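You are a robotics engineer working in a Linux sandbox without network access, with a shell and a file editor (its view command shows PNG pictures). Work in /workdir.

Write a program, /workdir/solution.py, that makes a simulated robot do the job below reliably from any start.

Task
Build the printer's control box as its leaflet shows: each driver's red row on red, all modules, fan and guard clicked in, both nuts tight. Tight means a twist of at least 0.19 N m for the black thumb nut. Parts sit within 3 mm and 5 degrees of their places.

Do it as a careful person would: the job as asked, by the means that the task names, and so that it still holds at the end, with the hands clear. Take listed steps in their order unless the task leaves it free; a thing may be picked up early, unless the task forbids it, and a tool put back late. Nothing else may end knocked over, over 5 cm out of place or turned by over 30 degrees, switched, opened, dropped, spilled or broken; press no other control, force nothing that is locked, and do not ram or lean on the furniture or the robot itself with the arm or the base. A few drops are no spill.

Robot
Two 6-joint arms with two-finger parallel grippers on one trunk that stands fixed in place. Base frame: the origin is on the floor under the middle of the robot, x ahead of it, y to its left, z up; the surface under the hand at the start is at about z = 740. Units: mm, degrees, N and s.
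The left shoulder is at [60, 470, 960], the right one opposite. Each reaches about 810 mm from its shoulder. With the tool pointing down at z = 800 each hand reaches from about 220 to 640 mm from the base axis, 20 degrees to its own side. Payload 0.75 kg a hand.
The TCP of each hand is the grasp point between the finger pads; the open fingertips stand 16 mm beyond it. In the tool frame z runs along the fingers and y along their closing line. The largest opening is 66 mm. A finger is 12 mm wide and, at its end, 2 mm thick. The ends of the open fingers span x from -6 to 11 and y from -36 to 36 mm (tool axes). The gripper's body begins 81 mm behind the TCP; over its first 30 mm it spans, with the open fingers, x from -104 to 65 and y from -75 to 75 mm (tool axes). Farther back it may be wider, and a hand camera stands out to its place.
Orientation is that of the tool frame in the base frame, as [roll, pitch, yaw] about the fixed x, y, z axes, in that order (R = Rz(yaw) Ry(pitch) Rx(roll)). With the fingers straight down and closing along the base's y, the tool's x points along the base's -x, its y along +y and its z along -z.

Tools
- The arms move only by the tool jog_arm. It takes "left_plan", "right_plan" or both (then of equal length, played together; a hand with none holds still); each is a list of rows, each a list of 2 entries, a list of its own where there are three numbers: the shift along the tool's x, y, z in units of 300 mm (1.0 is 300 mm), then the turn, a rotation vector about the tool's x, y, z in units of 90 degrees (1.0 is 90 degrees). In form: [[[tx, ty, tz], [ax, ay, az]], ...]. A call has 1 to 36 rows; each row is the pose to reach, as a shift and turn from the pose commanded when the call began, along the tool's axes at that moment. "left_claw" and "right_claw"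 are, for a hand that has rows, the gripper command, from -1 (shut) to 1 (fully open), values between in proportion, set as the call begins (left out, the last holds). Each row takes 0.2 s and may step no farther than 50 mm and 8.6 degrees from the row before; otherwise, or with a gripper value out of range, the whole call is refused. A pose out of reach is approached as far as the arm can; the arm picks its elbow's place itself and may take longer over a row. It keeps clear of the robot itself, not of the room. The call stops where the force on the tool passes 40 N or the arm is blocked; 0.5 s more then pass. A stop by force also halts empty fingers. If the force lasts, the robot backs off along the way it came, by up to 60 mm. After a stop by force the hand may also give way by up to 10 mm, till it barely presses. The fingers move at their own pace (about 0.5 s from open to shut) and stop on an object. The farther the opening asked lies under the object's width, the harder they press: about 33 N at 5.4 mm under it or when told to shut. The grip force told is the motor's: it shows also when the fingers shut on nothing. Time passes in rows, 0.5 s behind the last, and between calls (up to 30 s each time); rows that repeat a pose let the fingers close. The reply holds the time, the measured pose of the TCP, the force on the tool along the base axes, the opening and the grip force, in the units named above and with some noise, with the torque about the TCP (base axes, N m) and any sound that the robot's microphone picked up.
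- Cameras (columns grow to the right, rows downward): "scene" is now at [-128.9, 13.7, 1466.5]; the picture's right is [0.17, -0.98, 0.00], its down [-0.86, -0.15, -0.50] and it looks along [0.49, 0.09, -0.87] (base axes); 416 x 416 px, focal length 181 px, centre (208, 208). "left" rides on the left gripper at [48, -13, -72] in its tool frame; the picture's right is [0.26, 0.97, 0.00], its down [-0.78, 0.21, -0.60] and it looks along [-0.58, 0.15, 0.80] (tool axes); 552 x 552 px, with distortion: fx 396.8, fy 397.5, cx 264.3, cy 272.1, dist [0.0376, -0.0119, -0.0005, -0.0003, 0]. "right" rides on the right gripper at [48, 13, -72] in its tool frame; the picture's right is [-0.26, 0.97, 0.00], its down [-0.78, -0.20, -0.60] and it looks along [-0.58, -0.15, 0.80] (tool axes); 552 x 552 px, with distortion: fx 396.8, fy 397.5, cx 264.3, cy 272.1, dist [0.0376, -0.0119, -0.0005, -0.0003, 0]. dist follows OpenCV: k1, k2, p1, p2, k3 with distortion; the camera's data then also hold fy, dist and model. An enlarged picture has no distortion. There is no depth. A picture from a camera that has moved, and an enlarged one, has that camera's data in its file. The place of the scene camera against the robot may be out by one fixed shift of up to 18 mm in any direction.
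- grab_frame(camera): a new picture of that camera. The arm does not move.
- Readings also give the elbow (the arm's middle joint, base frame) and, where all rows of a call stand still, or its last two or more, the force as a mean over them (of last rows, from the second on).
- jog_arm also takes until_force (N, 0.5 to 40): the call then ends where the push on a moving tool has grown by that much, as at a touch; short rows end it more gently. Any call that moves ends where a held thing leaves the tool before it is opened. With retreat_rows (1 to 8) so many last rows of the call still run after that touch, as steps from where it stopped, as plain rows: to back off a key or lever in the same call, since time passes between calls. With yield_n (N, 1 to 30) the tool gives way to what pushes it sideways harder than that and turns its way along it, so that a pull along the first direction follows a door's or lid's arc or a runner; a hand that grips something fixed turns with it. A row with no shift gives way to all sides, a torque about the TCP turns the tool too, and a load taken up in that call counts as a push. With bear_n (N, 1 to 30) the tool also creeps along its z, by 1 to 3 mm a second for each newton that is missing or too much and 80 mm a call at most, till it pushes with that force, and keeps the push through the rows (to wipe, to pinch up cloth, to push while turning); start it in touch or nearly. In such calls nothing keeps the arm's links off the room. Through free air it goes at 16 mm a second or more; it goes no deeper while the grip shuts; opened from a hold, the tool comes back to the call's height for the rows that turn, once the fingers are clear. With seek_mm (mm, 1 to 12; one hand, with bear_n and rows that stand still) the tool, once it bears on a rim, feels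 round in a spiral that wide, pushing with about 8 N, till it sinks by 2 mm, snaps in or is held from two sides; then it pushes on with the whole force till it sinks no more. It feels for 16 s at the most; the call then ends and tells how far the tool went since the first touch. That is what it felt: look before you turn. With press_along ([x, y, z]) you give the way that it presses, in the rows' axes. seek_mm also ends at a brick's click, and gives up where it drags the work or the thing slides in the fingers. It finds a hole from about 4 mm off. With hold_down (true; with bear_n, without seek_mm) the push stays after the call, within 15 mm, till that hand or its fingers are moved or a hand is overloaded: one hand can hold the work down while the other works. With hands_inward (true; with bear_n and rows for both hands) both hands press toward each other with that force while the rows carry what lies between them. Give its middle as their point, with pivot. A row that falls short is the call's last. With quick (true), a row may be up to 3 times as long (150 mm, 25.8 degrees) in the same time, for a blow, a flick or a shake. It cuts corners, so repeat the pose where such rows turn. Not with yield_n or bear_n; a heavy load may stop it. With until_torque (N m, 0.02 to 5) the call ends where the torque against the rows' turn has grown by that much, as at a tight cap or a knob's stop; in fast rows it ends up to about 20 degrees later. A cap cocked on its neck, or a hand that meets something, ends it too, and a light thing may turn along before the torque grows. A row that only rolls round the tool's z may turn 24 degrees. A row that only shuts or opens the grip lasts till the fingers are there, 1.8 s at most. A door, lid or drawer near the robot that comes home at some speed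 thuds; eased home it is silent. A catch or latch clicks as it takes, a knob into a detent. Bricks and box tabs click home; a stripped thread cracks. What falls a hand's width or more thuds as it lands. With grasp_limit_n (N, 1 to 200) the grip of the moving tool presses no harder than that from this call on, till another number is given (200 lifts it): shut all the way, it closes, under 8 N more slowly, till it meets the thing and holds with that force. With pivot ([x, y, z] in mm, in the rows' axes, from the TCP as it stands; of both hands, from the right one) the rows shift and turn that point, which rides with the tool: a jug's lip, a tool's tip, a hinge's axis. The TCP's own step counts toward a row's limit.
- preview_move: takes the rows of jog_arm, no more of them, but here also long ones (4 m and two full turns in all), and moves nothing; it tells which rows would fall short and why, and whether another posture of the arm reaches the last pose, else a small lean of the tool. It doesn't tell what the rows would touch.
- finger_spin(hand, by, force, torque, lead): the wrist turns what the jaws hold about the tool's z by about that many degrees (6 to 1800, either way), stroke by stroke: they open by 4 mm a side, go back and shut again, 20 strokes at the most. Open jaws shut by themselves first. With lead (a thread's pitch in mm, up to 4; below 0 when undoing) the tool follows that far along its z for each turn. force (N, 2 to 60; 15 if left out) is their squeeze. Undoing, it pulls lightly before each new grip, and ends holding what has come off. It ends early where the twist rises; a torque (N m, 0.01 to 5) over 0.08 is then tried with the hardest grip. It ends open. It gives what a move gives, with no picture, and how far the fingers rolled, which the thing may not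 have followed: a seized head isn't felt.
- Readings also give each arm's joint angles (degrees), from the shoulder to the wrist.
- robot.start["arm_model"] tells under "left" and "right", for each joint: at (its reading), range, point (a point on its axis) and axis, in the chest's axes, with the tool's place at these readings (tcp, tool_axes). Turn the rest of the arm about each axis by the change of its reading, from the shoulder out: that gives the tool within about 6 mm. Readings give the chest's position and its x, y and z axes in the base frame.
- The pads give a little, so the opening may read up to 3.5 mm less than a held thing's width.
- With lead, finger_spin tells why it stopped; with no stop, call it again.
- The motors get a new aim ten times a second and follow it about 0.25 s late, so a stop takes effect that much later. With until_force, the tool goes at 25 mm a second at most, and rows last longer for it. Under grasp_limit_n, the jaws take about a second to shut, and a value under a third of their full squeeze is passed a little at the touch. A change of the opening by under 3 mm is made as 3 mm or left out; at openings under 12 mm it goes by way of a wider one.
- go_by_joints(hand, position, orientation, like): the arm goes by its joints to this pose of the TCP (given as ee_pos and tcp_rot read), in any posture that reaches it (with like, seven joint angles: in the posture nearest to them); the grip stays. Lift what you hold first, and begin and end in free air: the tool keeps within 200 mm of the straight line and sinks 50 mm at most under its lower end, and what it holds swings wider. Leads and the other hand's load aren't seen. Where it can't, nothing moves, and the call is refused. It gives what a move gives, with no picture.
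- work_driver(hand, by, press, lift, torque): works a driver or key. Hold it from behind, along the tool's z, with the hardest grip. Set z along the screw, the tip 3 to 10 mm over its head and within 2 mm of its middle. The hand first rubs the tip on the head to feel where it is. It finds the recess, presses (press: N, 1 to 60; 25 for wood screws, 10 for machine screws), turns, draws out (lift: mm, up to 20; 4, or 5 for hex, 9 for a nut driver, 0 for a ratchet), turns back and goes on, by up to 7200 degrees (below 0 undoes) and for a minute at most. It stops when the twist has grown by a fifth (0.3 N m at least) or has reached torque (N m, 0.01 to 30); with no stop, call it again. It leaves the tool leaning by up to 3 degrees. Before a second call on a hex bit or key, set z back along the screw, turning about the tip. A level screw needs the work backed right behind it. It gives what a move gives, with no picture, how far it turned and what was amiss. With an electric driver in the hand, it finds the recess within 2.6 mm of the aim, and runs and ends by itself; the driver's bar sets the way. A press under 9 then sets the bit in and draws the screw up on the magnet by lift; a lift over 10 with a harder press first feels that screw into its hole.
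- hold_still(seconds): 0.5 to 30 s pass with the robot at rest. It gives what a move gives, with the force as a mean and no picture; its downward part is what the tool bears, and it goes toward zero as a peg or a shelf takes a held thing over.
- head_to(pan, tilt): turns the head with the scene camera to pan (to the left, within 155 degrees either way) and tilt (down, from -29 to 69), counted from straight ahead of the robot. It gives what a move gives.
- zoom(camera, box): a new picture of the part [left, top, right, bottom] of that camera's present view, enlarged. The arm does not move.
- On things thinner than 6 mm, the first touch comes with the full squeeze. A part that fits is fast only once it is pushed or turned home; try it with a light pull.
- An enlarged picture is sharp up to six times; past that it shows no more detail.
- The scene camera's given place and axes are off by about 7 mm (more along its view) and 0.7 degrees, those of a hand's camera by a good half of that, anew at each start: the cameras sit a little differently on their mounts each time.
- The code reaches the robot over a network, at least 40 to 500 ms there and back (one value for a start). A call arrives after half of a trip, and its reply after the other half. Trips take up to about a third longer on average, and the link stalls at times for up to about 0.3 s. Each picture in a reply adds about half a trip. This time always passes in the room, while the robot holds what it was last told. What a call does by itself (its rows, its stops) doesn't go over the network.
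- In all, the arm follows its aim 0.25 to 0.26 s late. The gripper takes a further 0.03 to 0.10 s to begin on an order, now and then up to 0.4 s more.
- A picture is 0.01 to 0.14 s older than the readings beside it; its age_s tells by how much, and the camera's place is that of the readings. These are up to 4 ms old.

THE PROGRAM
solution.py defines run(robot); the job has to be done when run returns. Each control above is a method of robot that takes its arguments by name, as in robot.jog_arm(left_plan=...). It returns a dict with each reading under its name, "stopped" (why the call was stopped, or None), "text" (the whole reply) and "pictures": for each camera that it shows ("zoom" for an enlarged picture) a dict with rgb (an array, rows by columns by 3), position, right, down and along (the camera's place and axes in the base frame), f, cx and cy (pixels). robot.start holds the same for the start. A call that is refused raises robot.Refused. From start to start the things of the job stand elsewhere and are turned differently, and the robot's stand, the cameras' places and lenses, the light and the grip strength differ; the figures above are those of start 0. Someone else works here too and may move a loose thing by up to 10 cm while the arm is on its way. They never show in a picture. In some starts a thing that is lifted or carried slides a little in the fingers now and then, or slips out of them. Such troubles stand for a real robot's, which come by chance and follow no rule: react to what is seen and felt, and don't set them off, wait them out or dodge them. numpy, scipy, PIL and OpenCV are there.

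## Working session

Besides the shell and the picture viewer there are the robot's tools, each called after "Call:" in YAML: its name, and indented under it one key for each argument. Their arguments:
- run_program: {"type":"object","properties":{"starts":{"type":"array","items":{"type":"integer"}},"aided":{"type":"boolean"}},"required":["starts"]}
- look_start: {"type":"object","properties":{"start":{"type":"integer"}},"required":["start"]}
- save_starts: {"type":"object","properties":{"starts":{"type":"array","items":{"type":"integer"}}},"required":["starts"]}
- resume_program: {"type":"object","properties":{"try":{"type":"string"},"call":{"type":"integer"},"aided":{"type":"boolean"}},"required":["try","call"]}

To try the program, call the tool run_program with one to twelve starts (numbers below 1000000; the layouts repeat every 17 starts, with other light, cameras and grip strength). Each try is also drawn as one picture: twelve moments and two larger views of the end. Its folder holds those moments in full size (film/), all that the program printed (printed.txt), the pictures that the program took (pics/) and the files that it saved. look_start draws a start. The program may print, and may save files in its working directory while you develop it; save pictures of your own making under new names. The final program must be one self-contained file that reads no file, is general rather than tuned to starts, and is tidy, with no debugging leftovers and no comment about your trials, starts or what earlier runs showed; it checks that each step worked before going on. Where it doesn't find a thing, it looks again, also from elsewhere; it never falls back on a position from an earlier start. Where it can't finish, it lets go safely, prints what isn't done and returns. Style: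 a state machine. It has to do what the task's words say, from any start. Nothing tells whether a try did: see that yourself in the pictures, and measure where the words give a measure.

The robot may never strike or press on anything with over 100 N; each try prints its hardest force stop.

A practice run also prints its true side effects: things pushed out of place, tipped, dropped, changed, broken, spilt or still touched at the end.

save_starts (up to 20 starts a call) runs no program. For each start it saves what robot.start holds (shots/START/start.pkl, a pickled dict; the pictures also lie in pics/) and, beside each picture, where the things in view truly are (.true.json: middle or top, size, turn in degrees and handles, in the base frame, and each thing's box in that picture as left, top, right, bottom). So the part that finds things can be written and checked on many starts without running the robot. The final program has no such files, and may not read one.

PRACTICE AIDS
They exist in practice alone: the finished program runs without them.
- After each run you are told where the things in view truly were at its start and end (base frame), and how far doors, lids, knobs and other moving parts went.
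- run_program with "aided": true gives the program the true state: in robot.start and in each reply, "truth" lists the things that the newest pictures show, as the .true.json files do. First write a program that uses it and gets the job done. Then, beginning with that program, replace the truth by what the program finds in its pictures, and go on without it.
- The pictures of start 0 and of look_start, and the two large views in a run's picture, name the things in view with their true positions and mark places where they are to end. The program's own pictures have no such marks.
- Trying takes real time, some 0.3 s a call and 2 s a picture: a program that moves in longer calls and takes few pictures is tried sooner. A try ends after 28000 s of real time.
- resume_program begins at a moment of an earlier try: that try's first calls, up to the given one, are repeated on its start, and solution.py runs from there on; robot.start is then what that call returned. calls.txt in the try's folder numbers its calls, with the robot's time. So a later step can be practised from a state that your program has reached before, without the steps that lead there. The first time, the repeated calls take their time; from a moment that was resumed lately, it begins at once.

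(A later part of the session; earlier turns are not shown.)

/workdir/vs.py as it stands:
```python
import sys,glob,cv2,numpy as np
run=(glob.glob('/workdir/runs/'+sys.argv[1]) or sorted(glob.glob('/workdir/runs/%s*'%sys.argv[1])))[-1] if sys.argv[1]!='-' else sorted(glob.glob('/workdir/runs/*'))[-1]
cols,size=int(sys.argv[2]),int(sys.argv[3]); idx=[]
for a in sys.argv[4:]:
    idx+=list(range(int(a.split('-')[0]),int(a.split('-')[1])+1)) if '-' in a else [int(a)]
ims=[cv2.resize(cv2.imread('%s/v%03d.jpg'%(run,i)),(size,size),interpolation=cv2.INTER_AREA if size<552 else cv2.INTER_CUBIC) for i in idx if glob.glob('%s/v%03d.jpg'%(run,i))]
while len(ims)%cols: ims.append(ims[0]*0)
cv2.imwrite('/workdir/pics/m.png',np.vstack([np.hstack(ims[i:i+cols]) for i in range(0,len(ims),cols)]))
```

Call:
run_program:
  starts: [103,104,105,108,109,110,111,112,113,114,115,116]

```text
start 103: the program ran to its end; ended at 1807 s after 896 calls; force stops 0; side effects: none; picture: runs/062_start103/film.png
truly, at the start (base frame, mm): steel base plate middle [476.0, 78.0, 775.0], turned -82.0 degrees; main board middle [401.0, 328.0, 766.0], turned -122.0 degrees; vented hood middle [681.0, 307.0, 772.0], turned -99.0 degrees; spacer sleeve middle [629.0, -37.0, 766.0], turned 77.0 degrees; motor driver middle [455.0, -81.0, 761.0], turned -59.0 degrees; motor driver middle [496.0, -150.0, 761.0], turned -59.0 degrees; motor driver middle [516.0, -184.0, 761.0], turned -59.0 degrees; motor driver middle [477.0, -208.0, 761.0], turned -59.0 degrees; radio module middle [415.0, -105.0, 757.0], turned -59.0 degrees; heat sink middle [436.0, -139.0, 758.0], turned -59.0 degrees; heater relay middle [456.0, -173.0, 759.0], turned -59.0 degrees; terminal block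 middle [376.0, -128.0, 759.0], turned -59.0 degrees; terminal block middle [396.0, -163.0, 759.0], turned -59.0 degrees; red blade fuse middle [417.0, -197.0, 760.0], turned -59.0 degrees; yellow blade fuse middle [437.0, -231.0, 760.0], turned -59.0 degrees; cooling fan middle [618.0, 140.0, 750.0], turned -93.0 degrees
truly, at the end (base frame, mm): steel base plate middle [292.0, 32.0, 775.0], turned -82.0 degrees; main board middle [292.0, 31.0, 770.0], turned -81.0 degrees; vented hood middle [292.0, 31.0, 780.0], turned -81.0 degrees; spacer sleeve middle [281.0, 111.0, 780.0], turned 93.0 degrees; radio module middle [285.0, 72.0, 769.0], turned -81.0 degrees; heat sink middle [292.0, 31.0, 771.0], turned -81.0 degrees; terminal block middle [241.0, 86.0, 772.0], turned -81.0 degrees; cooling fan middle [292.0, 31.0, 813.0], turned -80.0 degrees; fan guard middle [292.0, 31.0, 821.0], turned -80.0 degrees; black thumb nut middle [304.0, -47.0, 810.0], turned 95.0 degrees; black thumb nut middle [280.0, 111.0, 810.0], turned 138.0 degrees; poppy pane middle [434.0, -430.0, 792.0], turned -90.0 degrees; poppy pane middle [470.0, -430.0, 792.0], turned -90.0 degrees; poppy pane middle [506.0, -430.0, 792.0], turned -90.0 degrees; board rest middle [401.0, 328.0, 747.0], turned -122.0 degrees; lantern base middle [485.0, -590.0, 760.0], turned -90.0 degrees
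c896 The control box is built.
done 2588s

start 104: the program ran to its end; ended at 1919 s after 915 calls; force stops 0; side effects: none; picture: runs/062_start104/film.png
truly, at the start (base frame, mm): steel base plate middle [450.0, 79.0, 775.0], turned -88.0 degrees; main board middle [448.0, 350.0, 766.0], turned -95.0 degrees; vented hood middle [627.0, 304.0, 772.0], turned -90.0 degrees; spacer sleeve middle [633.0, -17.0, 766.0], turned 89.0 degrees; spacer sleeve middle [632.0, -69.0, 766.0], turned 89.0 degrees; motor driver middle [503.0, -100.0, 761.0], turned -81.0 degrees; motor driver middle [510.0, -139.0, 761.0], turned -81.0 degrees; motor driver middle [516.0, -179.0, 761.0], turned -81.0 degrees; motor driver middle [523.0, -218.0, 761.0], turned -81.0 degrees; motor driver middle [477.0, -226.0, 761.0], turned -81.0 degrees; radio module middle [458.0, -107.0, 757.0], turned -81.0 degrees; heat sink middle [464.0, -147.0, 758.0], turned -81.0 degrees; heater relay middle [471.0, -186.0, 759.0], turned -81.0 degrees; terminal block middle [412.0, -115.0, 759.0], turned -81.0 degrees; terminal block middle [419.0, -154.0, 759.0], turned -81.0 degrees; red blade fuse middle [426.0, -194.0, 760.0], turned -81.0 degrees
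truly, at the end (base frame, mm): steel base plate middle [298.0, 39.0, 775.0], turned -84.0 degrees; main board middle [298.0, 38.0, 770.0], turned -84.0 degrees; vented hood middle [297.0, 39.0, 780.0], turned -84.0 degrees; spacer sleeve middle [290.0, 118.0, 780.0], turned 152.0 degrees; spacer sleeve middle [306.0, -40.0, 780.0], turned 176.0 degrees; radio module middle [294.0, 79.0, 769.0], turned -84.0 degrees; heat sink middle [298.0, 38.0, 771.0], turned -84.0 degrees; terminal block middle [250.0, 95.0, 772.0], turned -83.0 degrees; terminal block middle [253.0, 63.0, 772.0], turned -84.0 degrees; cooling fan middle [297.0, 39.0, 813.0], turned -84.0 degrees; fan guard middle [297.0, 39.0, 821.0], turned 96.0 degrees; black thumb nut middle [306.0, -41.0, 810.0], turned 113.0 degrees; poppy pane middle [433.0, -430.0, 792.0], turned -90.0 degrees; poppy pane middle [469.0, -430.0, 792.0], turned -90.0 degrees; poppy pane middle [505.0, -430.0, 792.0], turned -90.0 degrees; lantern base middle [485.0, -590.0, 760.0], turned -90.0 degrees
c915 The control box is built.
done 2702s

start 105: the program ran to its end; ended at 2008 s after 878 calls; force stops 0; side effects: none; picture: runs/062_start105/film.png
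truly, at the start (base frame, mm): steel base plate middle [448.0, 73.0, 775.0], turned -100.0 degrees; main board middle [360.0, 321.0, 766.0], turned -87.0 degrees; vented hood middle [694.0, 314.0, 772.0], turned -99.0 degrees; spacer sleeve middle [574.0, -34.0, 766.0], turned 94.0 degrees; motor driver middle [426.0, -91.0, 761.0], turned -81.0 degrees; motor driver middle [432.0, -130.0, 761.0], turned -81.0 degrees; motor driver middle [438.0, -170.0, 761.0], turned -81.0 degrees; motor driver middle [445.0, -209.0, 761.0], turned -81.0 degrees; motor driver middle [399.0, -216.0, 761.0], turned -81.0 degrees; radio module middle [380.0, -98.0, 757.0], turned -81.0 degrees; heat sink middle [387.0, -137.0, 758.0], turned -81.0 degrees; heater relay middle [393.0, -177.0, 759.0], turned -81.0 degrees; terminal block middle [335.0, -105.0, 759.0], turned -81.0 degrees; terminal block middle [341.0, -145.0, 759.0], turned -81.0 degrees; red blade fuse middle [348.0, -184.0, 760.0], turned -81.0 degrees; yellow blade fuse middle [354.0, -224.0, 760.0], turned -81.0 degrees
truly, at the end (base frame, mm): steel base plate middle [301.0, 69.0, 775.0], turned -99.0 degrees; main board middle [301.0, 69.0, 770.0], turned -98.0 degrees; vented hood middle [301.0, 70.0, 780.0], turned -99.0 degrees; spacer sleeve middle [314.0, 148.0, 780.0], turned 132.0 degrees; motor driver middle [351.0, 120.0, 774.0], turned -97.0 degrees; motor driver middle [347.0, 91.0, 774.0], turned -98.0 degrees; radio module middle [307.0, 110.0, 769.0], turned -98.0 degrees; heat sink middle [301.0, 69.0, 771.0], turned -99.0 degrees; terminal block middle [269.0, 136.0, 772.0], turned -99.0 degrees; cooling fan middle [301.0, 70.0, 813.0], turned 171.0 degrees; fan guard middle [301.0,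 70.0, 821.0], turned 80.0 degrees; black thumb nut middle [289.0, -10.0, 810.0], turned 99.0 degrees; black thumb nut middle [314.0, 148.0, 810.0], turned 125.0 degrees; poppy pane middle [434.0, -430.0, 792.0], turned -90.0 degrees; poppy pane middle [470.0, -430.0, 792.0], turned -90.0 degrees; board rest middle [360.0, 321.0, 747.0], turned -87.0 degrees
c878 The control box is built.
done 2780s

start 108: the program ran to its end; ended at 2049 s after 932 calls; force stops 0; side effects: none; picture: runs/062_start108/film.png
truly, at the start (base frame, mm): steel base plate middle [448.0, 78.0, 775.0], turned -97.0 degrees; main board middle [499.0, 356.0, 766.0], turned -93.0 degrees; vented hood middle [685.0, 329.0, 772.0], turned -75.0 degrees; spacer sleeve middle [619.0, -53.0, 766.0], turned 79.0 degrees; motor driver middle [462.0, -115.0, 761.0], turned -64.0 degrees; motor driver middle [479.0, -151.0, 761.0], turned -64.0 degrees; motor driver middle [497.0, -187.0, 761.0], turned -64.0 degrees; motor driver middle [514.0, -223.0, 761.0], turned -64.0 degrees; motor driver middle [473.0, -243.0, 761.0], turned -64.0 degrees; radio module middle [420.0, -135.0, 757.0], turned -64.0 degrees; heat sink middle [438.0, -171.0, 758.0], turned -64.0 degrees; heater relay middle [455.0, -207.0, 759.0], turned -64.0 degrees; terminal block middle [379.0, -156.0, 759.0], turned -64.0 degrees; terminal block middle [396.0, -192.0, 759.0], turned -64.0 degrees; red blade fuse middle [414.0, -228.0, 760.0], turned -64.0 degrees; yellow blade fuse middle [431.0, -264.0, 760.0], turned -64.0 degrees
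truly, at the end (base frame, mm): steel base plate middle [294.0, 70.0, 775.0], turned -95.0 degrees; main board middle [294.0, 70.0, 770.0], turned -94.0 degrees; vented hood middle [294.0, 70.0, 780.0], turned -94.0 degrees; spacer sleeve middle [301.0, 150.0, 780.0], turned 115.0 degrees; radio module middle [297.0, 111.0, 769.0], turned -94.0 degrees; heat sink middle [294.0, 70.0, 771.0], turned -94.0 degrees; terminal block middle [257.0, 135.0, 772.0], turned -94.0 degrees; cooling fan middle [294.0, 70.0, 813.0], turned 175.0 degrees; fan guard middle [294.0, 70.0, 821.0], turned 86.0 degrees; black thumb nut middle [287.0, -10.0, 810.0], turned 109.0 degrees; poppy pane middle [433.0, -430.0, 792.0], turned -90.0 degrees; poppy pane middle [469.0, -430.0, 792.0], turned -90.0 degrees; poppy pane middle [505.0, -430.0, 792.0], turned -90.0 degrees; lantern base middle [485.0, -590.0, 760.0], turned -90.0 degrees; folded yellow t-shirt middle [382.0, 785.0, 771.0], turned -89.0 degrees; panel rack middle [485.0, -430.0, 750.0], turned -90.0 degrees
c932 The control box is built.
done 2883s

start 109: the program ran to its end; ended at 1904 s after 919 calls; force stops 0; side effects: none; picture: runs/062_start109/film.png
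truly, at the start (base frame, mm): steel base plate middle [481.0, 65.0, 775.0], turned -95.0 degrees; main board middle [435.0, 359.0, 766.0], turned -105.0 degrees; vented hood middle [690.0, 342.0, 772.0], turned -87.0 degrees; spacer sleeve middle [638.0, -22.0, 766.0], turned 68.0 degrees; spacer sleeve middle [618.0, -70.0, 766.0], turned 68.0 degrees; motor driver middle [467.0, -202.0, 761.0], turned -111.0 degrees; heat sink middle [438.0, -149.0, 758.0], turned -111.0 degrees; heater relay middle [424.0, -186.0, 759.0], turned -111.0 degrees; terminal block middle [410.0, -95.0, 759.0], turned -111.0 degrees; terminal block middle [395.0, -132.0, 759.0], turned -111.0 degrees; red blade fuse middle [381.0, -169.0, 760.0], turned -111.0 degrees; yellow blade fuse middle [367.0, -207.0, 760.0], turned -111.0 degrees; cooling fan middle [565.0, 213.0, 750.0], turned -107.0 degrees; fan guard middle [617.0, 122.0, 745.0], turned -55.0 degrees; poppy pane middle [469.0, -430.0, 792.0], turned -90.0 degrees; poppy pane middle [505.0, -430.0, 792.0], turned -90.0 degrees
truly, at the end (base frame, mm): steel base plate middle [292.0, 71.0, 775.0], turned -93.0 degrees; main board middle [292.0, 70.0, 770.0], turned -92.0 degrees; vented hood middle [291.0, 71.0, 780.0], turned -93.0 degrees; spacer sleeve middle [296.0, 150.0, 780.0], turned 107.0 degrees; spacer sleeve middle [288.0, -9.0, 780.0], turned 145.0 degrees; motor driver middle [334.0, 69.0, 774.0], turned -92.0 degrees; heat sink middle [292.0, 70.0, 771.0], turned -92.0 degrees; heater relay middle [290.0, 28.0, 772.0], turned -92.0 degrees; terminal block middle [252.0, 134.0, 772.0], turned -93.0 degrees; terminal block middle [251.0, 102.0, 772.0], turned -92.0 degrees; red blade fuse middle [249.0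, 42.0, 772.0], turned -92.0 degrees; yellow blade fuse middle [247.0, 10.0, 772.0], turned -92.0 degrees; cooling fan middle [291.0, 71.0, 813.0], turned 177.0 degrees; fan guard middle [291.0, 71.0, 821.0], turned -2.0 degrees; black thumb nut middle [288.0, -9.0, 810.0], turned 107.0 degrees; black thumb nut middle [296.0, 151.0, 810.0], turned 141.0 degrees
c919 The control box is built.
done 2645s

start 110: the program ran to its end; ended at 2082 s after 1069 calls; force stops 0; side effects: none; picture: runs/062_start110/film.png
truly, at the start (base frame, mm): steel base plate middle [485.0, 76.0, 775.0], turned -86.0 degrees; main board middle [428.0, 322.0, 766.0], turned -108.0 degrees; vented hood middle [642.0, 315.0, 772.0], turned -90.0 degrees; spacer sleeve middle [643.0, -45.0, 766.0], turned 62.0 degrees; motor driver middle [386.0, -79.0, 761.0], turned -84.0 degrees; motor driver middle [390.0, -119.0, 761.0], turned -84.0 degrees; radio module middle [340.0, -83.0, 757.0], turned -84.0 degrees; heat sink middle [344.0, -123.0, 758.0], turned -84.0 degrees; cooling fan middle [609.0, 171.0, 750.0], turned -100.0 degrees; fan guard middle [637.0, 80.0, 745.0], turned -119.0 degrees; black thumb nut middle [487.0, -232.0, 747.0], turned 127.0 degrees; poppy pane middle [433.0, -430.0, 792.0], turned -90.0 degrees; poppy pane middle [469.0, -430.0, 792.0], turned -90.0 degrees; poppy pane middle [505.0, -430.0, 792.0], turned -90.0 degrees; poppy pane middle [537.0, -430.0, 792.0], turned -90.0 degrees; module holder middle [346.0, -143.0, 748.0], turned -84.0 degrees
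truly, at the end (base frame, mm): steel base plate middle [290.0, 72.0, 775.0], turned -83.0 degrees; main board middle [290.0, 72.0, 770.0], turned -83.0 degrees; vented hood middle [289.0, 73.0, 780.0], turned -83.0 degrees; spacer sleeve middle [281.0, 152.0, 780.0], turned 126.0 degrees; motor driver middle [325.0, 134.0, 774.0], turned -82.0 degrees; motor driver middle [328.0, 106.0, 774.0], turned -82.0 degrees; radio module middle [285.0, 113.0, 769.0], turned -82.0 degrees; heat sink middle [290.0, 72.0, 771.0], turned -82.0 degrees; cooling fan middle [289.0, 73.0, 813.0], turned -173.0 degrees; fan guard middle [289.0, 73.0, 821.0], turned 96.0 degrees; black thumb nut middle [299.0, -7.0, 810.0], turned 105.0 degrees; black thumb nut middle [281.0, 152.0, 810.0], turned 136.0 degrees; poppy pane middle [433.0, -430.0, 792.0], turned -90.0 degrees; poppy pane middle [469.0, -430.0, 792.0], turned -90.0 degrees; poppy pane middle [505.0, -430.0, 792.0], turned -90.0 degrees; lantern base middle [485.0, -590.0, 760.0], turned -90.0 degrees
c1069 The control box is built.
done 2972s

start 111: the program ran to its end; ended at 1408 s after 817 calls; force stops 30, the hardest at 40 N; side effects: none; picture: runs/062_start111/film.png
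truly, at the start (base frame, mm): steel base plate middle [466.0, 96.0, 775.0], turned -89.0 degrees; main board middle [467.0, 319.0, 766.0], turned -104.0 degrees; vented hood middle [642.0, 315.0, 772.0], turned -90.0 degrees; motor driver middle [453.0, -142.0, 761.0], turned -59.0 degrees; motor driver middle [473.0, -177.0, 761.0], turned -59.0 degrees; motor driver middle [494.0, -211.0, 761.0], turned -59.0 degrees; motor driver middle [455.0, -235.0, 761.0], turned -59.0 degrees; heater relay middle [434.0, -201.0, 759.0], turned -59.0 degrees; yellow blade fuse middle [416.0, -259.0, 760.0], turned -59.0 degrees; cooling fan middle [683.0, 126.0, 750.0], turned -98.0 degrees; fan guard middle [597.0, 82.0, 745.0], turned -94.0 degrees; poppy pane middle [433.0, -430.0, 792.0], turned -90.0 degrees; poppy pane middle [469.0, -430.0, 792.0], turned -90.0 degrees; poppy pane middle [505.0, -430.0, 792.0], turned -90.0 degrees; poppy pane middle [537.0, -430.0, 792.0], turned -90.0 degrees; module holder middle [424.0, -183.0, 748.0], turned -59.0 degrees
truly, at the end (base frame, mm): steel base plate middle [299.0, 52.0, 775.0], turned -89.0 degrees; main board middle [299.0, 52.0, 770.0], turned -88.0 degrees; vented hood middle [642.0, 315.0, 772.0], turned -90.0 degrees; red blade fuse middle [387.0, -227.0, 760.0], turned -59.0 degrees; yellow blade fuse middle [296.0, -248.0, 743.0], turned -147.0 degrees; cooling fan middle [683.0, 126.0, 750.0], turned -98.0 degrees; fan guard middle [597.0, 82.0, 745.0], turned -94.0 degrees; poppy pane middle [433.0, -430.0, 792.0], turned -90.0 degrees; poppy pane middle [469.0, -430.0, 792.0], turned -90.0 degrees; poppy pane middle [505.0, -430.0, 792.0], turned -90.0 degrees; lantern base middle [485.0, -590.0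, 760.0], turned -90.0 degrees; folded yellow t-shirt middle [382.0, 785.0, 771.0], turned -89.0 degrees; panel rack middle [485.0, -430.0, 750.0], turned -90.0 degrees; poppy pane middle [537.0, -430.0, 792.0], turned -90.0 degrees
e tool passed its limit at 40 N (the readings are from after the stop); the commanded pose is now the measured one
c705 yellow fuse: the right arm was stopped in row 3 (right hand): the force on the tool passed its limit at 40 N (the readings are from after the stop); the commanded pose is now the measured one
c716 yellow fuse: the right arm was stopped in row 3 (right hand): the force on the tool passed its limit at 40 N (the readings are from after the stop); the commanded pose is now the measured one
c727 yellow fuse: the right arm was stopped in row 3 (right hand): the force on the tool passed its limit at 40 N (the readings are from after the stop); the commanded pose is now the measured one
c738 yellow fuse: the right arm was stopped in row 3 (right hand): the force on the tool passed its limit at 40 N (the readings are from after the stop); the commanded pose is now the measured one
c749 yellow fuse: the right arm was stopped in row 3 (right hand): the force on the tool passed its limit at 40 N (the readings are from after the stop); the commanded pose is now the measured one
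c760 yellow fuse: the right arm was stopped in row 3 (right hand): the force on the tool passed its limit at 40 N (the readings are from after the stop); the commanded pose is now the measured one
c771 yellow fuse: the right arm was stopped in row 3 (right hand): the force on the tool passed its limit at 40 N (the readings are from after the stop); the commanded pose is now the measured one
c782 yellow fuse: the right arm was stopped in row 3 (right hand): the force on the tool passed its limit at 40 N (the readings are from after the stop); the commanded pose is now the measured one
c793 yellow fuse: the right arm was stopped in row 3 (right hand): the force on the tool passed its limit at 40 N (the readings are from after the stop); the commanded pose is now the measured one
c804 yellow fuse: the right arm was stopped in row 3 (right hand): the force on the tool passed its limit at 40 N (the readings are from after the stop); the commanded pose is now the measured one
c804 Giving up: the yellow fuse has had too many tries.
c814 yellow fuse: the right arm was stopped in row 3 (right hand): the force on the tool passed its limit at 40 N (the readings are from after the stop); the commanded pose is now the measured one
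c817 Not done: yellow fuse, red fuse, left terminal block, right terminal block, left sleeve, right sleeve, hood, left nut, right nut, fan, fan guard.
done 1726s

start 112: the program ran to its end; ended at 1939 s after 976 calls; force stops 0; side effects: none; picture: runs/062_start112/film.png
truly, at the start (base frame, mm): steel base plate middle [479.0, 74.0, 775.0], turned -93.0 degrees; main board middle [391.0, 338.0, 766.0], turned -61.0 degrees; vented hood middle [642.0, 315.0, 772.0], turned -90.0 degrees; spacer sleeve middle [605.0, -36.0, 766.0], turned 101.0 degrees; spacer sleeve middle [615.0, -87.0, 766.0], turned 101.0 degrees; motor driver middle [472.0, -103.0, 761.0], turned -72.0 degrees; motor driver middle [485.0, -141.0, 761.0], turned -72.0 degrees; motor driver middle [497.0, -179.0, 761.0], turned -72.0 degrees; motor driver middle [509.0, -217.0, 761.0], turned -72.0 degrees; motor driver middle [466.0, -231.0, 761.0], turned -72.0 degrees; radio module middle [429.0, -117.0, 757.0], turned -72.0 degrees; heat sink middle [441.0, -155.0, 758.0], turned -72.0 degrees; heater relay middle [453.0, -193.0, 759.0], turned -72.0 degrees; terminal block middle [385.0, -131.0, 759.0], turned -72.0 degrees; terminal block middle [397.0, -169.0, 759.0], turned -72.0 degrees; red blade fuse middle [410.0, -207.0, 760.0], turned -72.0 degrees
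truly, at the end (base frame, mm): steel base plate middle [298.0, 53.0, 775.0], turned -92.0 degrees; main board middle [297.0, 53.0, 770.0], turned -91.0 degrees; vented hood middle [298.0, 52.0, 780.0], turned -91.0 degrees; spacer sleeve middle [300.0, 133.0, 780.0], turned 120.0 degrees; radio module middle [298.0, 95.0, 769.0], turned -89.0 degrees; heat sink middle [297.0, 53.0, 771.0], turned -92.0 degrees; terminal block middle [257.0, 116.0, 772.0], turned -91.0 degrees; cooling fan middle [298.0, 52.0, 813.0], turned 0.0 degrees; fan guard middle [298.0, 52.0, 821.0], turned -90.0 degrees; black thumb nut middle [295.0, -27.0, 810.0], turned 60.0 degrees; black thumb nut middle [300.0, 133.0, 810.0], turned 93.0 degrees; poppy pane middle [433.0, -430.0, 792.0], turned -90.0 degrees; poppy pane middle [469.0, -430.0, 792.0], turned -90.0 degrees; board rest middle [391.0, 338.0, 747.0], turned -61.0 degrees; poppy pane middle [505.0, -430.0, 792.0], turned -90.0 degrees; lantern base middle [485.0, -590.0, 760.0], turned -90.0 degrees
c976 The control box is built.
done 2711s

start 113: the program ran to its end; ended at 2018 s after 974 calls; force stops 0; side effects: none; picture: runs/062_start113/film.png
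truly, at the start (base frame, mm): steel base plate middle [465.0, 70.0, 775.0], turned -94.0 degrees; main board middle [347.0, 300.0, 766.0], turned -107.0 degrees; vented hood middle [631.0, 330.0, 772.0], turned -89.0 degrees; spacer sleeve middle [674.0, -55.0, 766.0], turned 65.0 degrees; spacer sleeve middle [653.0, -103.0, 766.0], turned 65.0 degrees; motor driver middle [513.0, -150.0, 761.0], turned -112.0 degrees; motor driver middle [498.0, -187.0, 761.0], turned -112.0 degrees; motor driver middle [483.0, -224.0, 761.0], turned -112.0 degrees; motor driver middle [468.0, -261.0, 761.0], turned -112.0 degrees; motor driver middle [425.0, -244.0, 761.0], turned -112.0 degrees; radio module middle [471.0, -133.0, 757.0], turned -112.0 degrees; heat sink middle [456.0, -170.0, 758.0], turned -112.0 degrees; heater relay middle [441.0, -207.0, 759.0], turned -112.0 degrees; terminal block middle [428.0, -115.0, 759.0], turned -112.0 degrees; terminal block middle [413.0, -152.0, 759.0], turned -112.0 degrees; red blade fuse middle [398.0, -189.0, 760.0], turned -112.0 degrees
truly, at the end (base frame, mm): steel base plate middle [302.0, 45.0, 775.0], turned -88.0 degrees; main board middle [302.0, 44.0, 770.0], turned -87.0 degrees; vented hood middle [302.0, 46.0, 780.0], turned -88.0 degrees; spacer sleeve middle [300.0, 125.0, 780.0], turned 113.0 degrees; spacer sleeve middle [305.0, -35.0, 780.0], turned 135.0 degrees; terminal block middle [259.0, 72.0, 772.0], turned -87.0 degrees; cooling fan middle [302.0, 46.0, 813.0], turned -87.0 degrees; fan guard middle [302.0, 46.0, 821.0], turned 93.0 degrees; black thumb nut middle [305.0, -35.0, 810.0], turned 118.0 degrees; black thumb nut middle [299.0, 125.0, 810.0], turned 92.0 degrees; poppy pane middle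 [433.0, -430.0, 792.0], turned -90.0 degrees; poppy pane middle [469.0, -430.0, 792.0], turned -90.0 degrees; poppy pane middle [505.0, -430.0, 792.0], turned -90.0 degrees; board rest middle [347.0, 300.0, 747.0], turned -107.0 degrees; lantern base middle [485.0, -590.0, 760.0], turned -90.0 degrees; panel rack middle [485.0, -430.0, 750.0], turned -90.0 degrees
c480 left sleeve: it found no way there; nothing moved
c553 right sleeve: it found no way there; nothing moved
c974 The control box is built.
done 2784s

start 114: the program ran to its end; ended at 1819 s after 908 calls; force stops 0; side effects: none; picture: runs/062_start114/film.png
truly, at the start (base frame, mm): steel base plate middle [480.0, 63.0, 775.0], turned -91.0 degrees; main board middle [428.0, 355.0, 766.0], turned -104.0 degrees; vented hood middle [671.0, 326.0, 772.0], turned -85.0 degrees; spacer sleeve middle [564.0, -161.0, 766.0], turned 91.0 degrees; motor driver middle [487.0, -108.0, 761.0], turned -98.0 degrees; motor driver middle [481.0, -148.0, 761.0], turned -98.0 degrees; motor driver middle [476.0, -188.0, 761.0], turned -98.0 degrees; motor driver middle [471.0, -227.0, 761.0], turned -98.0 degrees; motor driver middle [425.0, -221.0, 761.0], turned -98.0 degrees; radio module middle [441.0, -102.0, 757.0], turned -98.0 degrees; heat sink middle [436.0, -142.0, 758.0], turned -98.0 degrees; heater relay middle [430.0, -182.0, 759.0], turned -98.0 degrees; terminal block middle [395.0, -96.0, 759.0], turned -98.0 degrees; terminal block middle [390.0, -136.0, 759.0], turned -98.0 degrees; red blade fuse middle [385.0, -176.0, 760.0], turned -98.0 degrees; yellow blade fuse middle [379.0, -215.0, 760.0], turned -98.0 degrees
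truly, at the end (base frame, mm): steel base plate middle [305.0, 62.0, 775.0], turned -90.0 degrees; main board middle [304.0, 61.0, 770.0], turned -90.0 degrees; vented hood middle [304.0, 63.0, 780.0], turned -90.0 degrees; radio module middle [304.0, 103.0, 770.0], turned -89.0 degrees; terminal block middle [262.0, 123.0, 772.0], turned -90.0 degrees; cooling fan middle [304.0, 63.0, 813.0], turned 179.0 degrees; fan guard middle [304.0, 63.0, 821.0], turned -1.0 degrees; black thumb nut middle [305.0, 142.0, 810.0], turned 47.0 degrees; black thumb nut middle [304.0, -18.0, 810.0], turned 126.0 degrees; poppy pane middle [433.0, -430.0, 792.0], turned -90.0 degrees; poppy pane middle [469.0, -430.0, 792.0], turned -90.0 degrees; board rest middle [428.0, 355.0, 747.0], turned -104.0 degrees; poppy pane middle [505.0, -430.0, 792.0], turned -90.0 degrees; lantern base middle [485.0, -590.0, 760.0], turned -90.0 degrees; folded yellow t-shirt middle [382.0, 785.0, 771.0], turned -89.0 degrees; panel rack middle [485.0, -430.0, 750.0], turned -90.0 degrees
c908 The control box is built.
done 2541s

start 115: the program ran to its end; ended at 2219 s after 912 calls; force stops 0; side effects: none; picture: runs/062_start115/film.png
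truly, at the start (base frame, mm): steel base plate middle [479.0, 66.0, 775.0], turned -83.0 degrees; main board middle [373.0, 297.0, 766.0], turned -94.0 degrees; vented hood middle [642.0, 315.0, 772.0], turned -90.0 degrees; spacer sleeve middle [637.0, -36.0, 766.0], turned 95.0 degrees; spacer sleeve middle [642.0, -87.0, 766.0], turned 95.0 degrees; motor driver middle [521.0, -136.0, 761.0], turned -116.0 degrees; motor driver middle [503.0, -172.0, 761.0], turned -116.0 degrees; motor driver middle [486.0, -208.0, 761.0], turned -116.0 degrees; motor driver middle [468.0, -244.0, 761.0], turned -116.0 degrees; motor driver middle [427.0, -224.0, 761.0], turned -116.0 degrees; radio module middle [479.0, -116.0, 757.0], turned -116.0 degrees; heat sink middle [462.0, -152.0, 758.0], turned -116.0 degrees; heater relay middle [444.0, -188.0, 759.0], turned -116.0 degrees; terminal block middle [438.0, -96.0, 759.0], turned -116.0 degrees; terminal block middle [420.0, -132.0, 759.0], turned -116.0 degrees; red blade fuse middle [403.0, -167.0, 760.0], turned -116.0 degrees
truly, at the end (base frame, mm): steel base plate middle [299.0, 50.0, 775.0], turned -84.0 degrees; main board middle [299.0, 49.0, 770.0], turned -84.0 degrees; vented hood middle [299.0, 50.0, 780.0], turned -84.0 degrees; spacer sleeve middle [291.0, 130.0, 780.0], turned 145.0 degrees; radio module middle [294.0, 91.0, 769.0], turned -83.0 degrees; terminal block middle [250.0, 106.0, 772.0], turned -83.0 degrees; cooling fan middle [299.0, 50.0, 813.0], turned -85.0 degrees; fan guard middle [299.0, 50.0, 821.0], turned 95.0 degrees; black thumb nut middle [291.0, 129.0, 810.0], turned 125.0 degrees; black thumb nut middle [308.0, -30.0, 810.0], turned 72.0 degrees; poppy pane middle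 [433.0, -430.0, 792.0], turned -90.0 degrees; poppy pane middle [469.0, -430.0, 792.0], turned -90.0 degrees; poppy pane middle [505.0, -430.0, 792.0], turned -90.0 degrees; lantern base middle [485.0, -590.0, 760.0], turned -90.0 degrees; board rest middle [373.0, 297.0, 747.0], turned -94.0 degrees; poppy pane middle [537.0, -430.0, 792.0], turned -90.0 degrees
c912 The control box is built.
done 2948s

start 116: the program ran to its end; ended at 1793 s after 903 calls; force stops 0; side effects: none; picture: runs/062_start116/film.png
truly, at the start (base frame, mm): steel base plate middle [468.0, 81.0, 775.0], turned -95.0 degrees; main board middle [400.0, 346.0, 766.0], turned -112.0 degrees; vented hood middle [628.0, 318.0, 772.0], turned -90.0 degrees; spacer sleeve middle [642.0, -39.0, 766.0], turned 68.0 degrees; motor driver middle [423.0, -88.0, 761.0], turned -59.0 degrees; motor driver middle [444.0, -122.0, 761.0], turned -59.0 degrees; motor driver middle [465.0, -156.0, 761.0], turned -59.0 degrees; motor driver middle [446.0, -214.0, 761.0], turned -59.0 degrees; radio module middle [384.0, -112.0, 757.0], turned -59.0 degrees; heat sink middle [405.0, -146.0, 758.0], turned -59.0 degrees; heater relay middle [425.0, -180.0, 759.0], turned -59.0 degrees; terminal block middle [345.0, -136.0, 759.0], turned -59.0 degrees; terminal block middle [365.0, -170.0, 759.0], turned -59.0 degrees; red blade fuse middle [386.0, -204.0, 760.0], turned -59.0 degrees; yellow blade fuse middle [407.0, -238.0, 760.0], turned -59.0 degrees; cooling fan middle [620.0, 156.0, 750.0], turned -71.0 degrees
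truly, at the end (base frame, mm): steel base plate middle [303.0, 56.0, 775.0], turned -90.0 degrees; main board middle [303.0, 55.0, 770.0], turned -89.0 degrees; vented hood middle [304.0, 55.0, 780.0], turned -90.0 degrees; spacer sleeve middle [303.0, 136.0, 780.0], turned 118.0 degrees; motor driver middle [344.0, 114.0, 774.0], turned -88.0 degrees; cooling fan middle [304.0, 55.0, 813.0], turned 1.0 degrees; fan guard middle [304.0, 55.0, 821.0], turned 2.0 degrees; black thumb nut middle [304.0, -24.0, 810.0], turned 69.0 degrees; black thumb nut middle [303.0, 136.0, 810.0], turned 122.0 degrees; poppy pane middle [433.0, -430.0, 792.0], turned -90.0 degrees; poppy pane middle [469.0, -430.0, 792.0], turned -90.0 degrees; poppy pane middle [505.0, -430.0, 792.0], turned -90.0 degrees; board rest middle [400.0, 346.0, 747.0], turned -112.0 degrees; lantern base middle [485.0, -590.0, 760.0], turned -90.0 degrees; folded yellow t-shirt middle [382.0, 785.0, 771.0], turned -89.0 degrees; panel rack middle [485.0, -430.0, 750.0], turned -90.0 degrees
c903 The control box is built.
done 2534s
```

```bash
cd /workdir; ./L 062_start111 | awk '/-- approach yellow fuse/{p=1} p' | cut -c1-190 | head -75
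```

```text
-- approach yellow fuse r tilt 0 
 c531 r move err [-0.09 -0.79 2.23 0.03 -0.23 0.04] F[1 1 5] gap 19.8/0
 v176 c532 look doubt 20 share 0.68 moved [-1.84 -0.7 0.45 -0.21 -0.15 0.5] 0.4s
 c533 r move err [2.55 1.48 -0.92 0.14 -0.25 0.05] F[-8 -6 3] gap 19.8/0
 v177 c534 look doubt 3 share 0.60 moved [0.01 -0.34 0.68 -0.18 -0.28 -0.03] 0.2s
-- grasp yellow fuse 
 c535 r slide [-0.84 4.12 -9.91] F[-8 -5 5] gap 19.8/0
 c536 r slide [0.67 2.32 -7.77] F[-8 -6 5] gap 19.8/0
 c537 r slide [0.45 2.49 -5.62] F[-6 -5 4] gap 19.8/0
 c538 r rest F[7 5 1] gap 4.0/33
 c539 r move err [-0.81 -0.13 -0.11 -0.03 0.33 0.14] F[0 1 -8] gap 4.0/32
 v178 c540 look_in_hand doubt 2 share 0.00 moved [0 0 0 0 0 0] 0.5s
 v179 c540 look_in_hand doubt 3 share 0.00 moved [0 0 0 0 0 0] 0.4s
 v180 c540 look_in_hand doubt 8 share 0.00 moved [3.14 2.87 8.16 2.44 1.4 -0.61] 0.7s
TROUBLE yellow fuse: it is not seen in the fingers
== state recover at call 540
-- recover yellow fuse 
 c541 r rest F[6 5 -1] gap 4.0/33
 c542 r rest F[-1 0 -1] gap 4.0/33
 c543 r move err [-0.3 -0.14 0.02 -0.03 0.1 0.03] F[-0 1 -7] gap 4.0/33
 v181 c544 look_in_hand doubt 2 share 0.00 moved [0 0 0 0 0 0] 0.1s
 v182 c544 look_in_hand doubt 3 share 0.00 moved [0 0 0 0 0 0] 0.1s
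 v183 c544 look_in_hand doubt 8 share 0.00 moved [6.53 1.19 2.65 0 1.62 3.46] 0.3s
-- set_down yellow fuse 
-- carry yellow fuse 
 c545 r move err [-0.64 -0.57 1.11 0.09 -0.23 0.14] proud [-1.93 -17.83 60.8] F[1 2 5] gap 4.0/33
== state offer at call 545
-- offer yellow fuse 
 c546 r move err [2.17 1.85 -0.54 0.31 -0.35 -0.12] proud [1.45 -8.61 21.14] F[-5 -6 5] gap 4.0/33
 v184 c547 look_in_hand doubt 2 share 0.00 moved [0 0 0 0 0 0] 0.2s
 v185 c547 look_in_hand doubt 3 share 0.00 moved [0 0 0 0 0 0] 0.2s
 v186 c547 look_in_hand doubt 8 share 0.00 moved [5.81 0.02 1.59 -0.22 -5.69 0.14] 0.5s
 c548 r slide [-1.91 2.84 -10.44] proud [-0.49 -4.92 11.3] F[-2 -5 5] gap 4.0/34
 c549 r slide [0.26 2.04 -6.6] proud [0.06 -3.12 7.72] F[-7 -9 16] gap 4.0/33
 c550 r slide [-0.17 1.78 -6.22] proud [2.36 0.11 7.22] F[-8 -12 29] gap 4.0/33
 <551 jog_arm> stopped in row 3 (right hand): the force on the tool passed its limit at 40 N (the readings are from after the stop); the commanded pose is now the measured one
 c551 r slide [-2.4 -0.59 -7.52] proud [5.07 4.01 6.92] F[-3 -3 0] gap 4.0/33
 c551 r close_in miss [-5.07 -4.01 -7.22] askew [1.65 -1.9 -0.34] proud [5.07 4.01 6.92] F[-3 -3 0] gap 4.0/33
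TROUBLE yellow fuse: the right arm was stopped in row 3 (right hand): the force on the tool passed its limit at 40 N (the readings are from after the stop); the commanded pose is now the mea
== state recover at call 551
-- recover yellow fuse 
 c552 r rest proud [4.92 3.87 7.22] F[-2 0 -6] gap 4.0/34
 c553 r rest proud [5.15 4.08 7.42] F[2 2 -7] gap 4.0/32
 c554 r move err [3.37 3.24 4.89 0.53 -0.5 -0.07] proud [8.68 7.5 30.29] F[2 3 -8] gap 4.0/34
 v187 c555 look_in_hand doubt 2 share 0.00 moved [0 0 0 0 0 0] 0.1s
 v188 c555 look_in_hand doubt 3 share 0.00 moved [0 0 0 0 0 0] 0.1s
 v189 c555 look_in_hand doubt 8 share 0.00 moved [0 -0 0 0 -0 0] 0.3s
-- set_down yellow fuse 
-- carry yellow fuse 
 c556 r move err [-2.53 -1.67 -1.27 0.22 -0.05 0.13] proud [-3.87 -18.89 58.42] F[1 1 5] gap 4.0/33
== state offer at call 556
-- offer yellow fuse 
 c557 r move err [2.96 2.48 1.84 0.05 -0.03 -0.01] proud [2.14 -8.07 23.54] F[-5 -6 4] gap 4.0/33
 v190 c558 look_in_hand doubt 2 share 0.00 moved [0 0 0 0 0 0] 0.1s
 v191 c558 look_in_hand doubt 3 share 0.00 moved [0 0 0 0 0 0] 0.1s
 v192 c558 look_in_hand doubt 8 share 0.00 moved [6.17 -0.04 1.17 -0.1 -1.24 -0.26] 0.3s
 c559 r slide [-2.6 2.31 -12.84] proud [1.42 -3.2 12.4] F[2 -0 6] gap 4.0/32
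 c560 r slide [-1.65 0.32 -7.7] proud [1.19 -1.96 7.13] F[-0 -1 9] gap 4.0/33
 c561 r slide [-1.29 0.62 -5.63] proud [3.01 0.38 6.83] F[-1 -3 23] gap 4.0/32
 c562 r slide [-3.05 -0.86 -7.13] proud [3.82 1.08 6.03] F[-3 -5 39] gap 4.0/33
 c562 r close_in miss [-3.82 -1.08 -6.33] askew [1.56 -1.73 -0.15] proud [3.82 1.08 6.03] F[-3 -5 39] gap 4.0/33
-- lower yellow fuse 
 <563 jog_arm> stopped in row 3 (right hand): the force on the tool passed its limit at 40 N (the readings are from after the stop); the commanded pose is now the measured one
 c563 r slide [-0 -0 -5.53] proud [4.5 2.13 5.93] F[-2 -2 1] gap 4.0/34
TROUBLE yellow fuse: the right arm was stopped in row 3 (right hand): the force on the tool passed its limit at 40 N (the readings are from after the stop); the commanded pose is now the mea
== state recover at call 563
-- recover yellow fuse 
 c564 r rest proud [4.5 2.24 6.03] F[-1 -0 -8] gap 4.0/33
 c565 r rest proud [4.8 2.46 6.23] F[-0 -0 -7] gap 4.0/34
 c566 r move err [2.86 2.74 6.09 0.67 -0.77 -0.07] proud [7.91 5.42 30.3] F[2 -0 -9] gap 4.0/33
 v193 c567 look_in_hand doubt 2 share 0.00 moved [0 0 0 0 0 0] 0.2s
 v194 c567 look_in_hand doubt 3 share 0.00 moved [0 0 0 0 0 0] 0.1s
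 v195 c567 look_in_hand doubt 8 share 0.00 moved [5.2 0.03 1.37 -0.08 -1.33 -0.13] 0.2s
-- set_down yellow fuse 
-- carry yellow fuse 
```

```bash
cd /workdir; ./L 062_start113 | grep -B12 -A14 "no way there" | cut -c1-190 | head -32; for d in runs/062*; do echo $d $(./L $(basename $d) | grep -E "^-- (recover|put_back|refind|search|retry|fetch|back_off|set_down)" | awk '{print $2"-"$NF}' | sort | uniq -c | awk '{printf "%s:%s ",$2,$1}'); done
```

```text
-- grasp left sleeve 
 c471 r slide [99.75 90.73 -52.2] F[-19 -12 5] gap 26.9/0
 c472 r slide [-1.52 -2.37 -14.73] F[-2 -2 5] gap 26.9/0
 c473 r slide [-0.84 0.5 -14.5] F[-1 -2 5] gap 26.9/0
 c474 r rest F[13 9 -4] gap 11.8/30
 c475 r move err [-1.37 -1.44 -3.26 -0.34 0.86 0.2] F[20 12 -8] gap 11.8/30
 v159 c476 look_in_hand doubt 2 share 0.73 moved [-0.14 0.44 1.51 -0.2 0.97 0.55] 0.2s
-- carry left sleeve 
 <478 jog_arm> right hand out of reach, approached as far as the arm can: row 5 (row 5: joint 6 at its end (1 is at the shoulder); short by 2.0 mm and 3.0 degrees)
 c478 r move err [66.11 -14.06 51.37 -27.96 -15.36 -55.59] F[-1 1 -7] gap 11.7/30
 <479 jog_arm> right hand out of reach, approached as far as the arm can: row 2 (row 2: joint 6 at its end (1 is at the shoulder); short by 21.0 mm and 1.0 degrees)
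 c479 r move err [1.78 1.27 -3.84 2.35 -2.39 -0.75] F[-0 -0 -7] gap 11.7/30
TROUBLE left sleeve: it found no way there; nothing moved
== state recover at call 480
-- recover left sleeve 
 c481 r rest F[4 5 1] gap 11.7/30
 c482 r rest F[-2 -4 -2] gap 11.7/30
 c483 r move err [-3.02 1.02 -1.12 0.09 -0.26 -0.32] F[2 -0 -7] gap 11.7/31
 v160 c484 look_in_hand doubt 2 share 0.80 moved [-0.2 -0.08 0.31 -0.07 0.01 0.19] 0.3s
-- carry left sleeve 
 c485 r move err [0.72 -0.68 1.32 -0.19 -0.1 0.78] proud [17.71 -3.43 60.97] F[3 1 4] gap 11.5/30
== state offer at call 485
-- offer left sleeve 
 c486 r move err [-0.79 1.92 0.13 0.11 -0 -0.17] proud [8.3 -3.23 21.85] F[-11 -9 4] gap 11.5/30
 v161 c487 look_in_hand doubt 2 share 0.86 moved [-0.56 -0.22 0.21 0.06 0.24 -0.17] 0.3s
 c488 r slide [1.77 2.51 -11.5] proud [5.85 -1.44 11.76] F[-11 -10 5] gap 11.5/30
 c489 r slide [0.76 3.04 -7.06] proud [3.13 0.33 3.66] F[-11 -9 6] gap 11.5/30
--
-- grasp right sleeve 
 c544 r slide [1.68 7.09 -11.4] F[-21 -13 2] gap 27.5/0
 c545 r slide [-0.91 1.87 -14.39] F[-21 -13 3] gap 27.5/0
 c546 r slide [1.14 2.42 -8.72] F[-21 -13 3] gap 27.5/0
runs/062_start103 fetch-guard:1 search-guard:1 search-nut:1
runs/062_start104 back_off-1:1 back_off-guard:1 back_off-sleeve:1
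runs/062_start105 back_off-module:1 back_off-sleeve:1 retry-module:1 retry-sleeve:1
runs/062_start108 back_off-fuse:2 back_off-sleeve:2 retry-sleeve:2
runs/062_start109 back_off-fan:1 back_off-fuse:1 back_off-module:2 back_off-sink:1 retry-module:1
runs/062_start110 back_off-5:1 back_off-block:1 back_off-board:1 back_off-nut:1 back_off-relay:1 back_off-sleeve:8 retry-nut:1 retry-sleeve:7
runs/062_start111 back_off-1:1 back_off-2:1 back_off-5:2 back_off-board:1 back_off-module:2 recover-fuse:25 recover-relay:11 retry-1:1 search-relay:3 set_down-fuse:25 set_down-relay:6
runs/062_start112 back_off-4:1 back_off-board:2 back_off-hood:1 back_off-module:2 back_off-relay:1 fetch-guard:1 fetch-nut:1 search-guard:1 search-nut:1
runs/062_start113 back_off-1:1 back_off-3:1 back_off-4:1 back_off-block:1 back_off-hood:1 back_off-module:1 back_off-relay:1 back_off-sleeve:1 recover-sleeve:2 retry-sleeve:1
runs/062_start114 back_off-5:1 fetch-guard:1 search-guard:1 search-hood:1
runs/062_start115 back_off-sink:1
runs/062_start116 back_off-block:1 back_off-fan:1 back_off-sleeve:2 fetch-guard:1 retry-sleeve:2 search-guard:1
```

```bash
cd /workdir; ./L 062_start111 | awk '/-- approach heater relay/{p=1} p' | grep -v slide | cut -c1-170 | head -24;  ./L 062_start111 | grep -n "look_in_hand doubt 2" | awk '{print $2,$3,$8}' | head -36 | tr '\n' ';'; python vs.py 062_start111 4 420 176 177 178 $(./L 062_start111 | awk '/-- approach heater relay/{p=1} p' | grep -m1 "look_in_hand" | sed 's/ v\([0-9]*\) .*/\1/')
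```

```text
-- approach heater relay r tilt 0 
 c274 r move err [-1.18 2.72 -0.67 0.25 -0.27 -0.41] F[1 1 5] gap 28.8/0
 v86 c275 look doubt 20 share 0.79 moved [-0.8 -0.07 -0.17 -0.12 0.24 -0.55] 0.4s
 c276 r move err [0.78 -0.65 1.46 0.09 0.13 0.06] F[-9 -6 2] gap 28.8/0
 v87 c277 look doubt 3 share 0.73 moved [-0.41 0.04 -0.19 -0.07 0.13 -0.03] 0.3s
-- grasp heater relay 
 c281 r rest F[-2 -1 -2] gap 14.2/33
 c282 r move err [0.19 0.33 -0.17 0.07 -0.07 0.13] F[-1 -0 -7] gap 14.2/34
 v88 c283 look_in_hand doubt 2 share 0.00 moved [-0.11 0.21 0.28 0.31 -1.52 0.11] 0.4s
 v89 c283 look_in_hand doubt 3 share 0.00 moved [-0.42 -0.01 0.55 0.92 -1.9 0.11] 0.5s
 v90 c283 look_in_hand doubt 8 share 0.31 moved [4.46 0.88 7.46 1.07 -2.46 0.63] 0.7s
TROUBLE heater relay: it is not seen in the fingers
== state recover at call 283
-- recover heater relay 
 c284 r rest F[5 3 -1] gap 14.2/33
 c285 r rest F[1 1 -2] gap 14.2/33
 c286 r move err [-0.9 0.14 -0.56 0.06 0.15 0.03] F[2 -0 -8] gap 14.2/33
 v91 c287 look_in_hand doubt 2 share 0.00 moved [-0.16 0.15 0.2 0.24 -1.13 0.06] 0.4s
 v92 c287 look_in_hand doubt 3 share 0.00 moved [-0.6 -0.09 0.47 1.52 -3.91 -0.03] 0.2s
 v93 c287 look_in_hand doubt 8 share 0.00 moved [-0.55 -0.18 0.1 1.56 -3.25 0.17] 0.3s
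-- set_down heater relay 
-- carry heater relay 
 c288 r move err [-1.55 1.04 -0.09 0.09 -0.01 0.12] proud [-0.8 -16.26 59.6] F[1 1 6] gap 14.2/34
== state offer at call 288
v25 c82 0.50;v26 c85 0.48;v27 c93 0.51;v28 c99 0.51;v29 c101 0.50;v30 c106 0.50;v35 c122 0.86;v36 c124 0.85;v38 c126 0.84;v40 c136 0.85;v46 c158 0.87;v47 c160 0.86;v49 c162 0.89;v51 c170 0.91;v57 c191 0.91;v58 c193 0.90;v60 c195 0.92;v66 c216 0.84;v67 c218 0.90;v69 c220 0.93;v75 c242 0.90;v76 c244 0.87;v78 c246 0.89;v80 c254 0.89;v82 c262 0.89;v88 c283 0.00;v91 c287 0.00;v94 c290 0.00;v97 c298 0.00;v100 c301 0.00;v103 c310 0.00;v106 c313 0.00;v109 c322 0.00;v112 c325 0.00;v115 c334 0.00;v118 c337 0.00;
```

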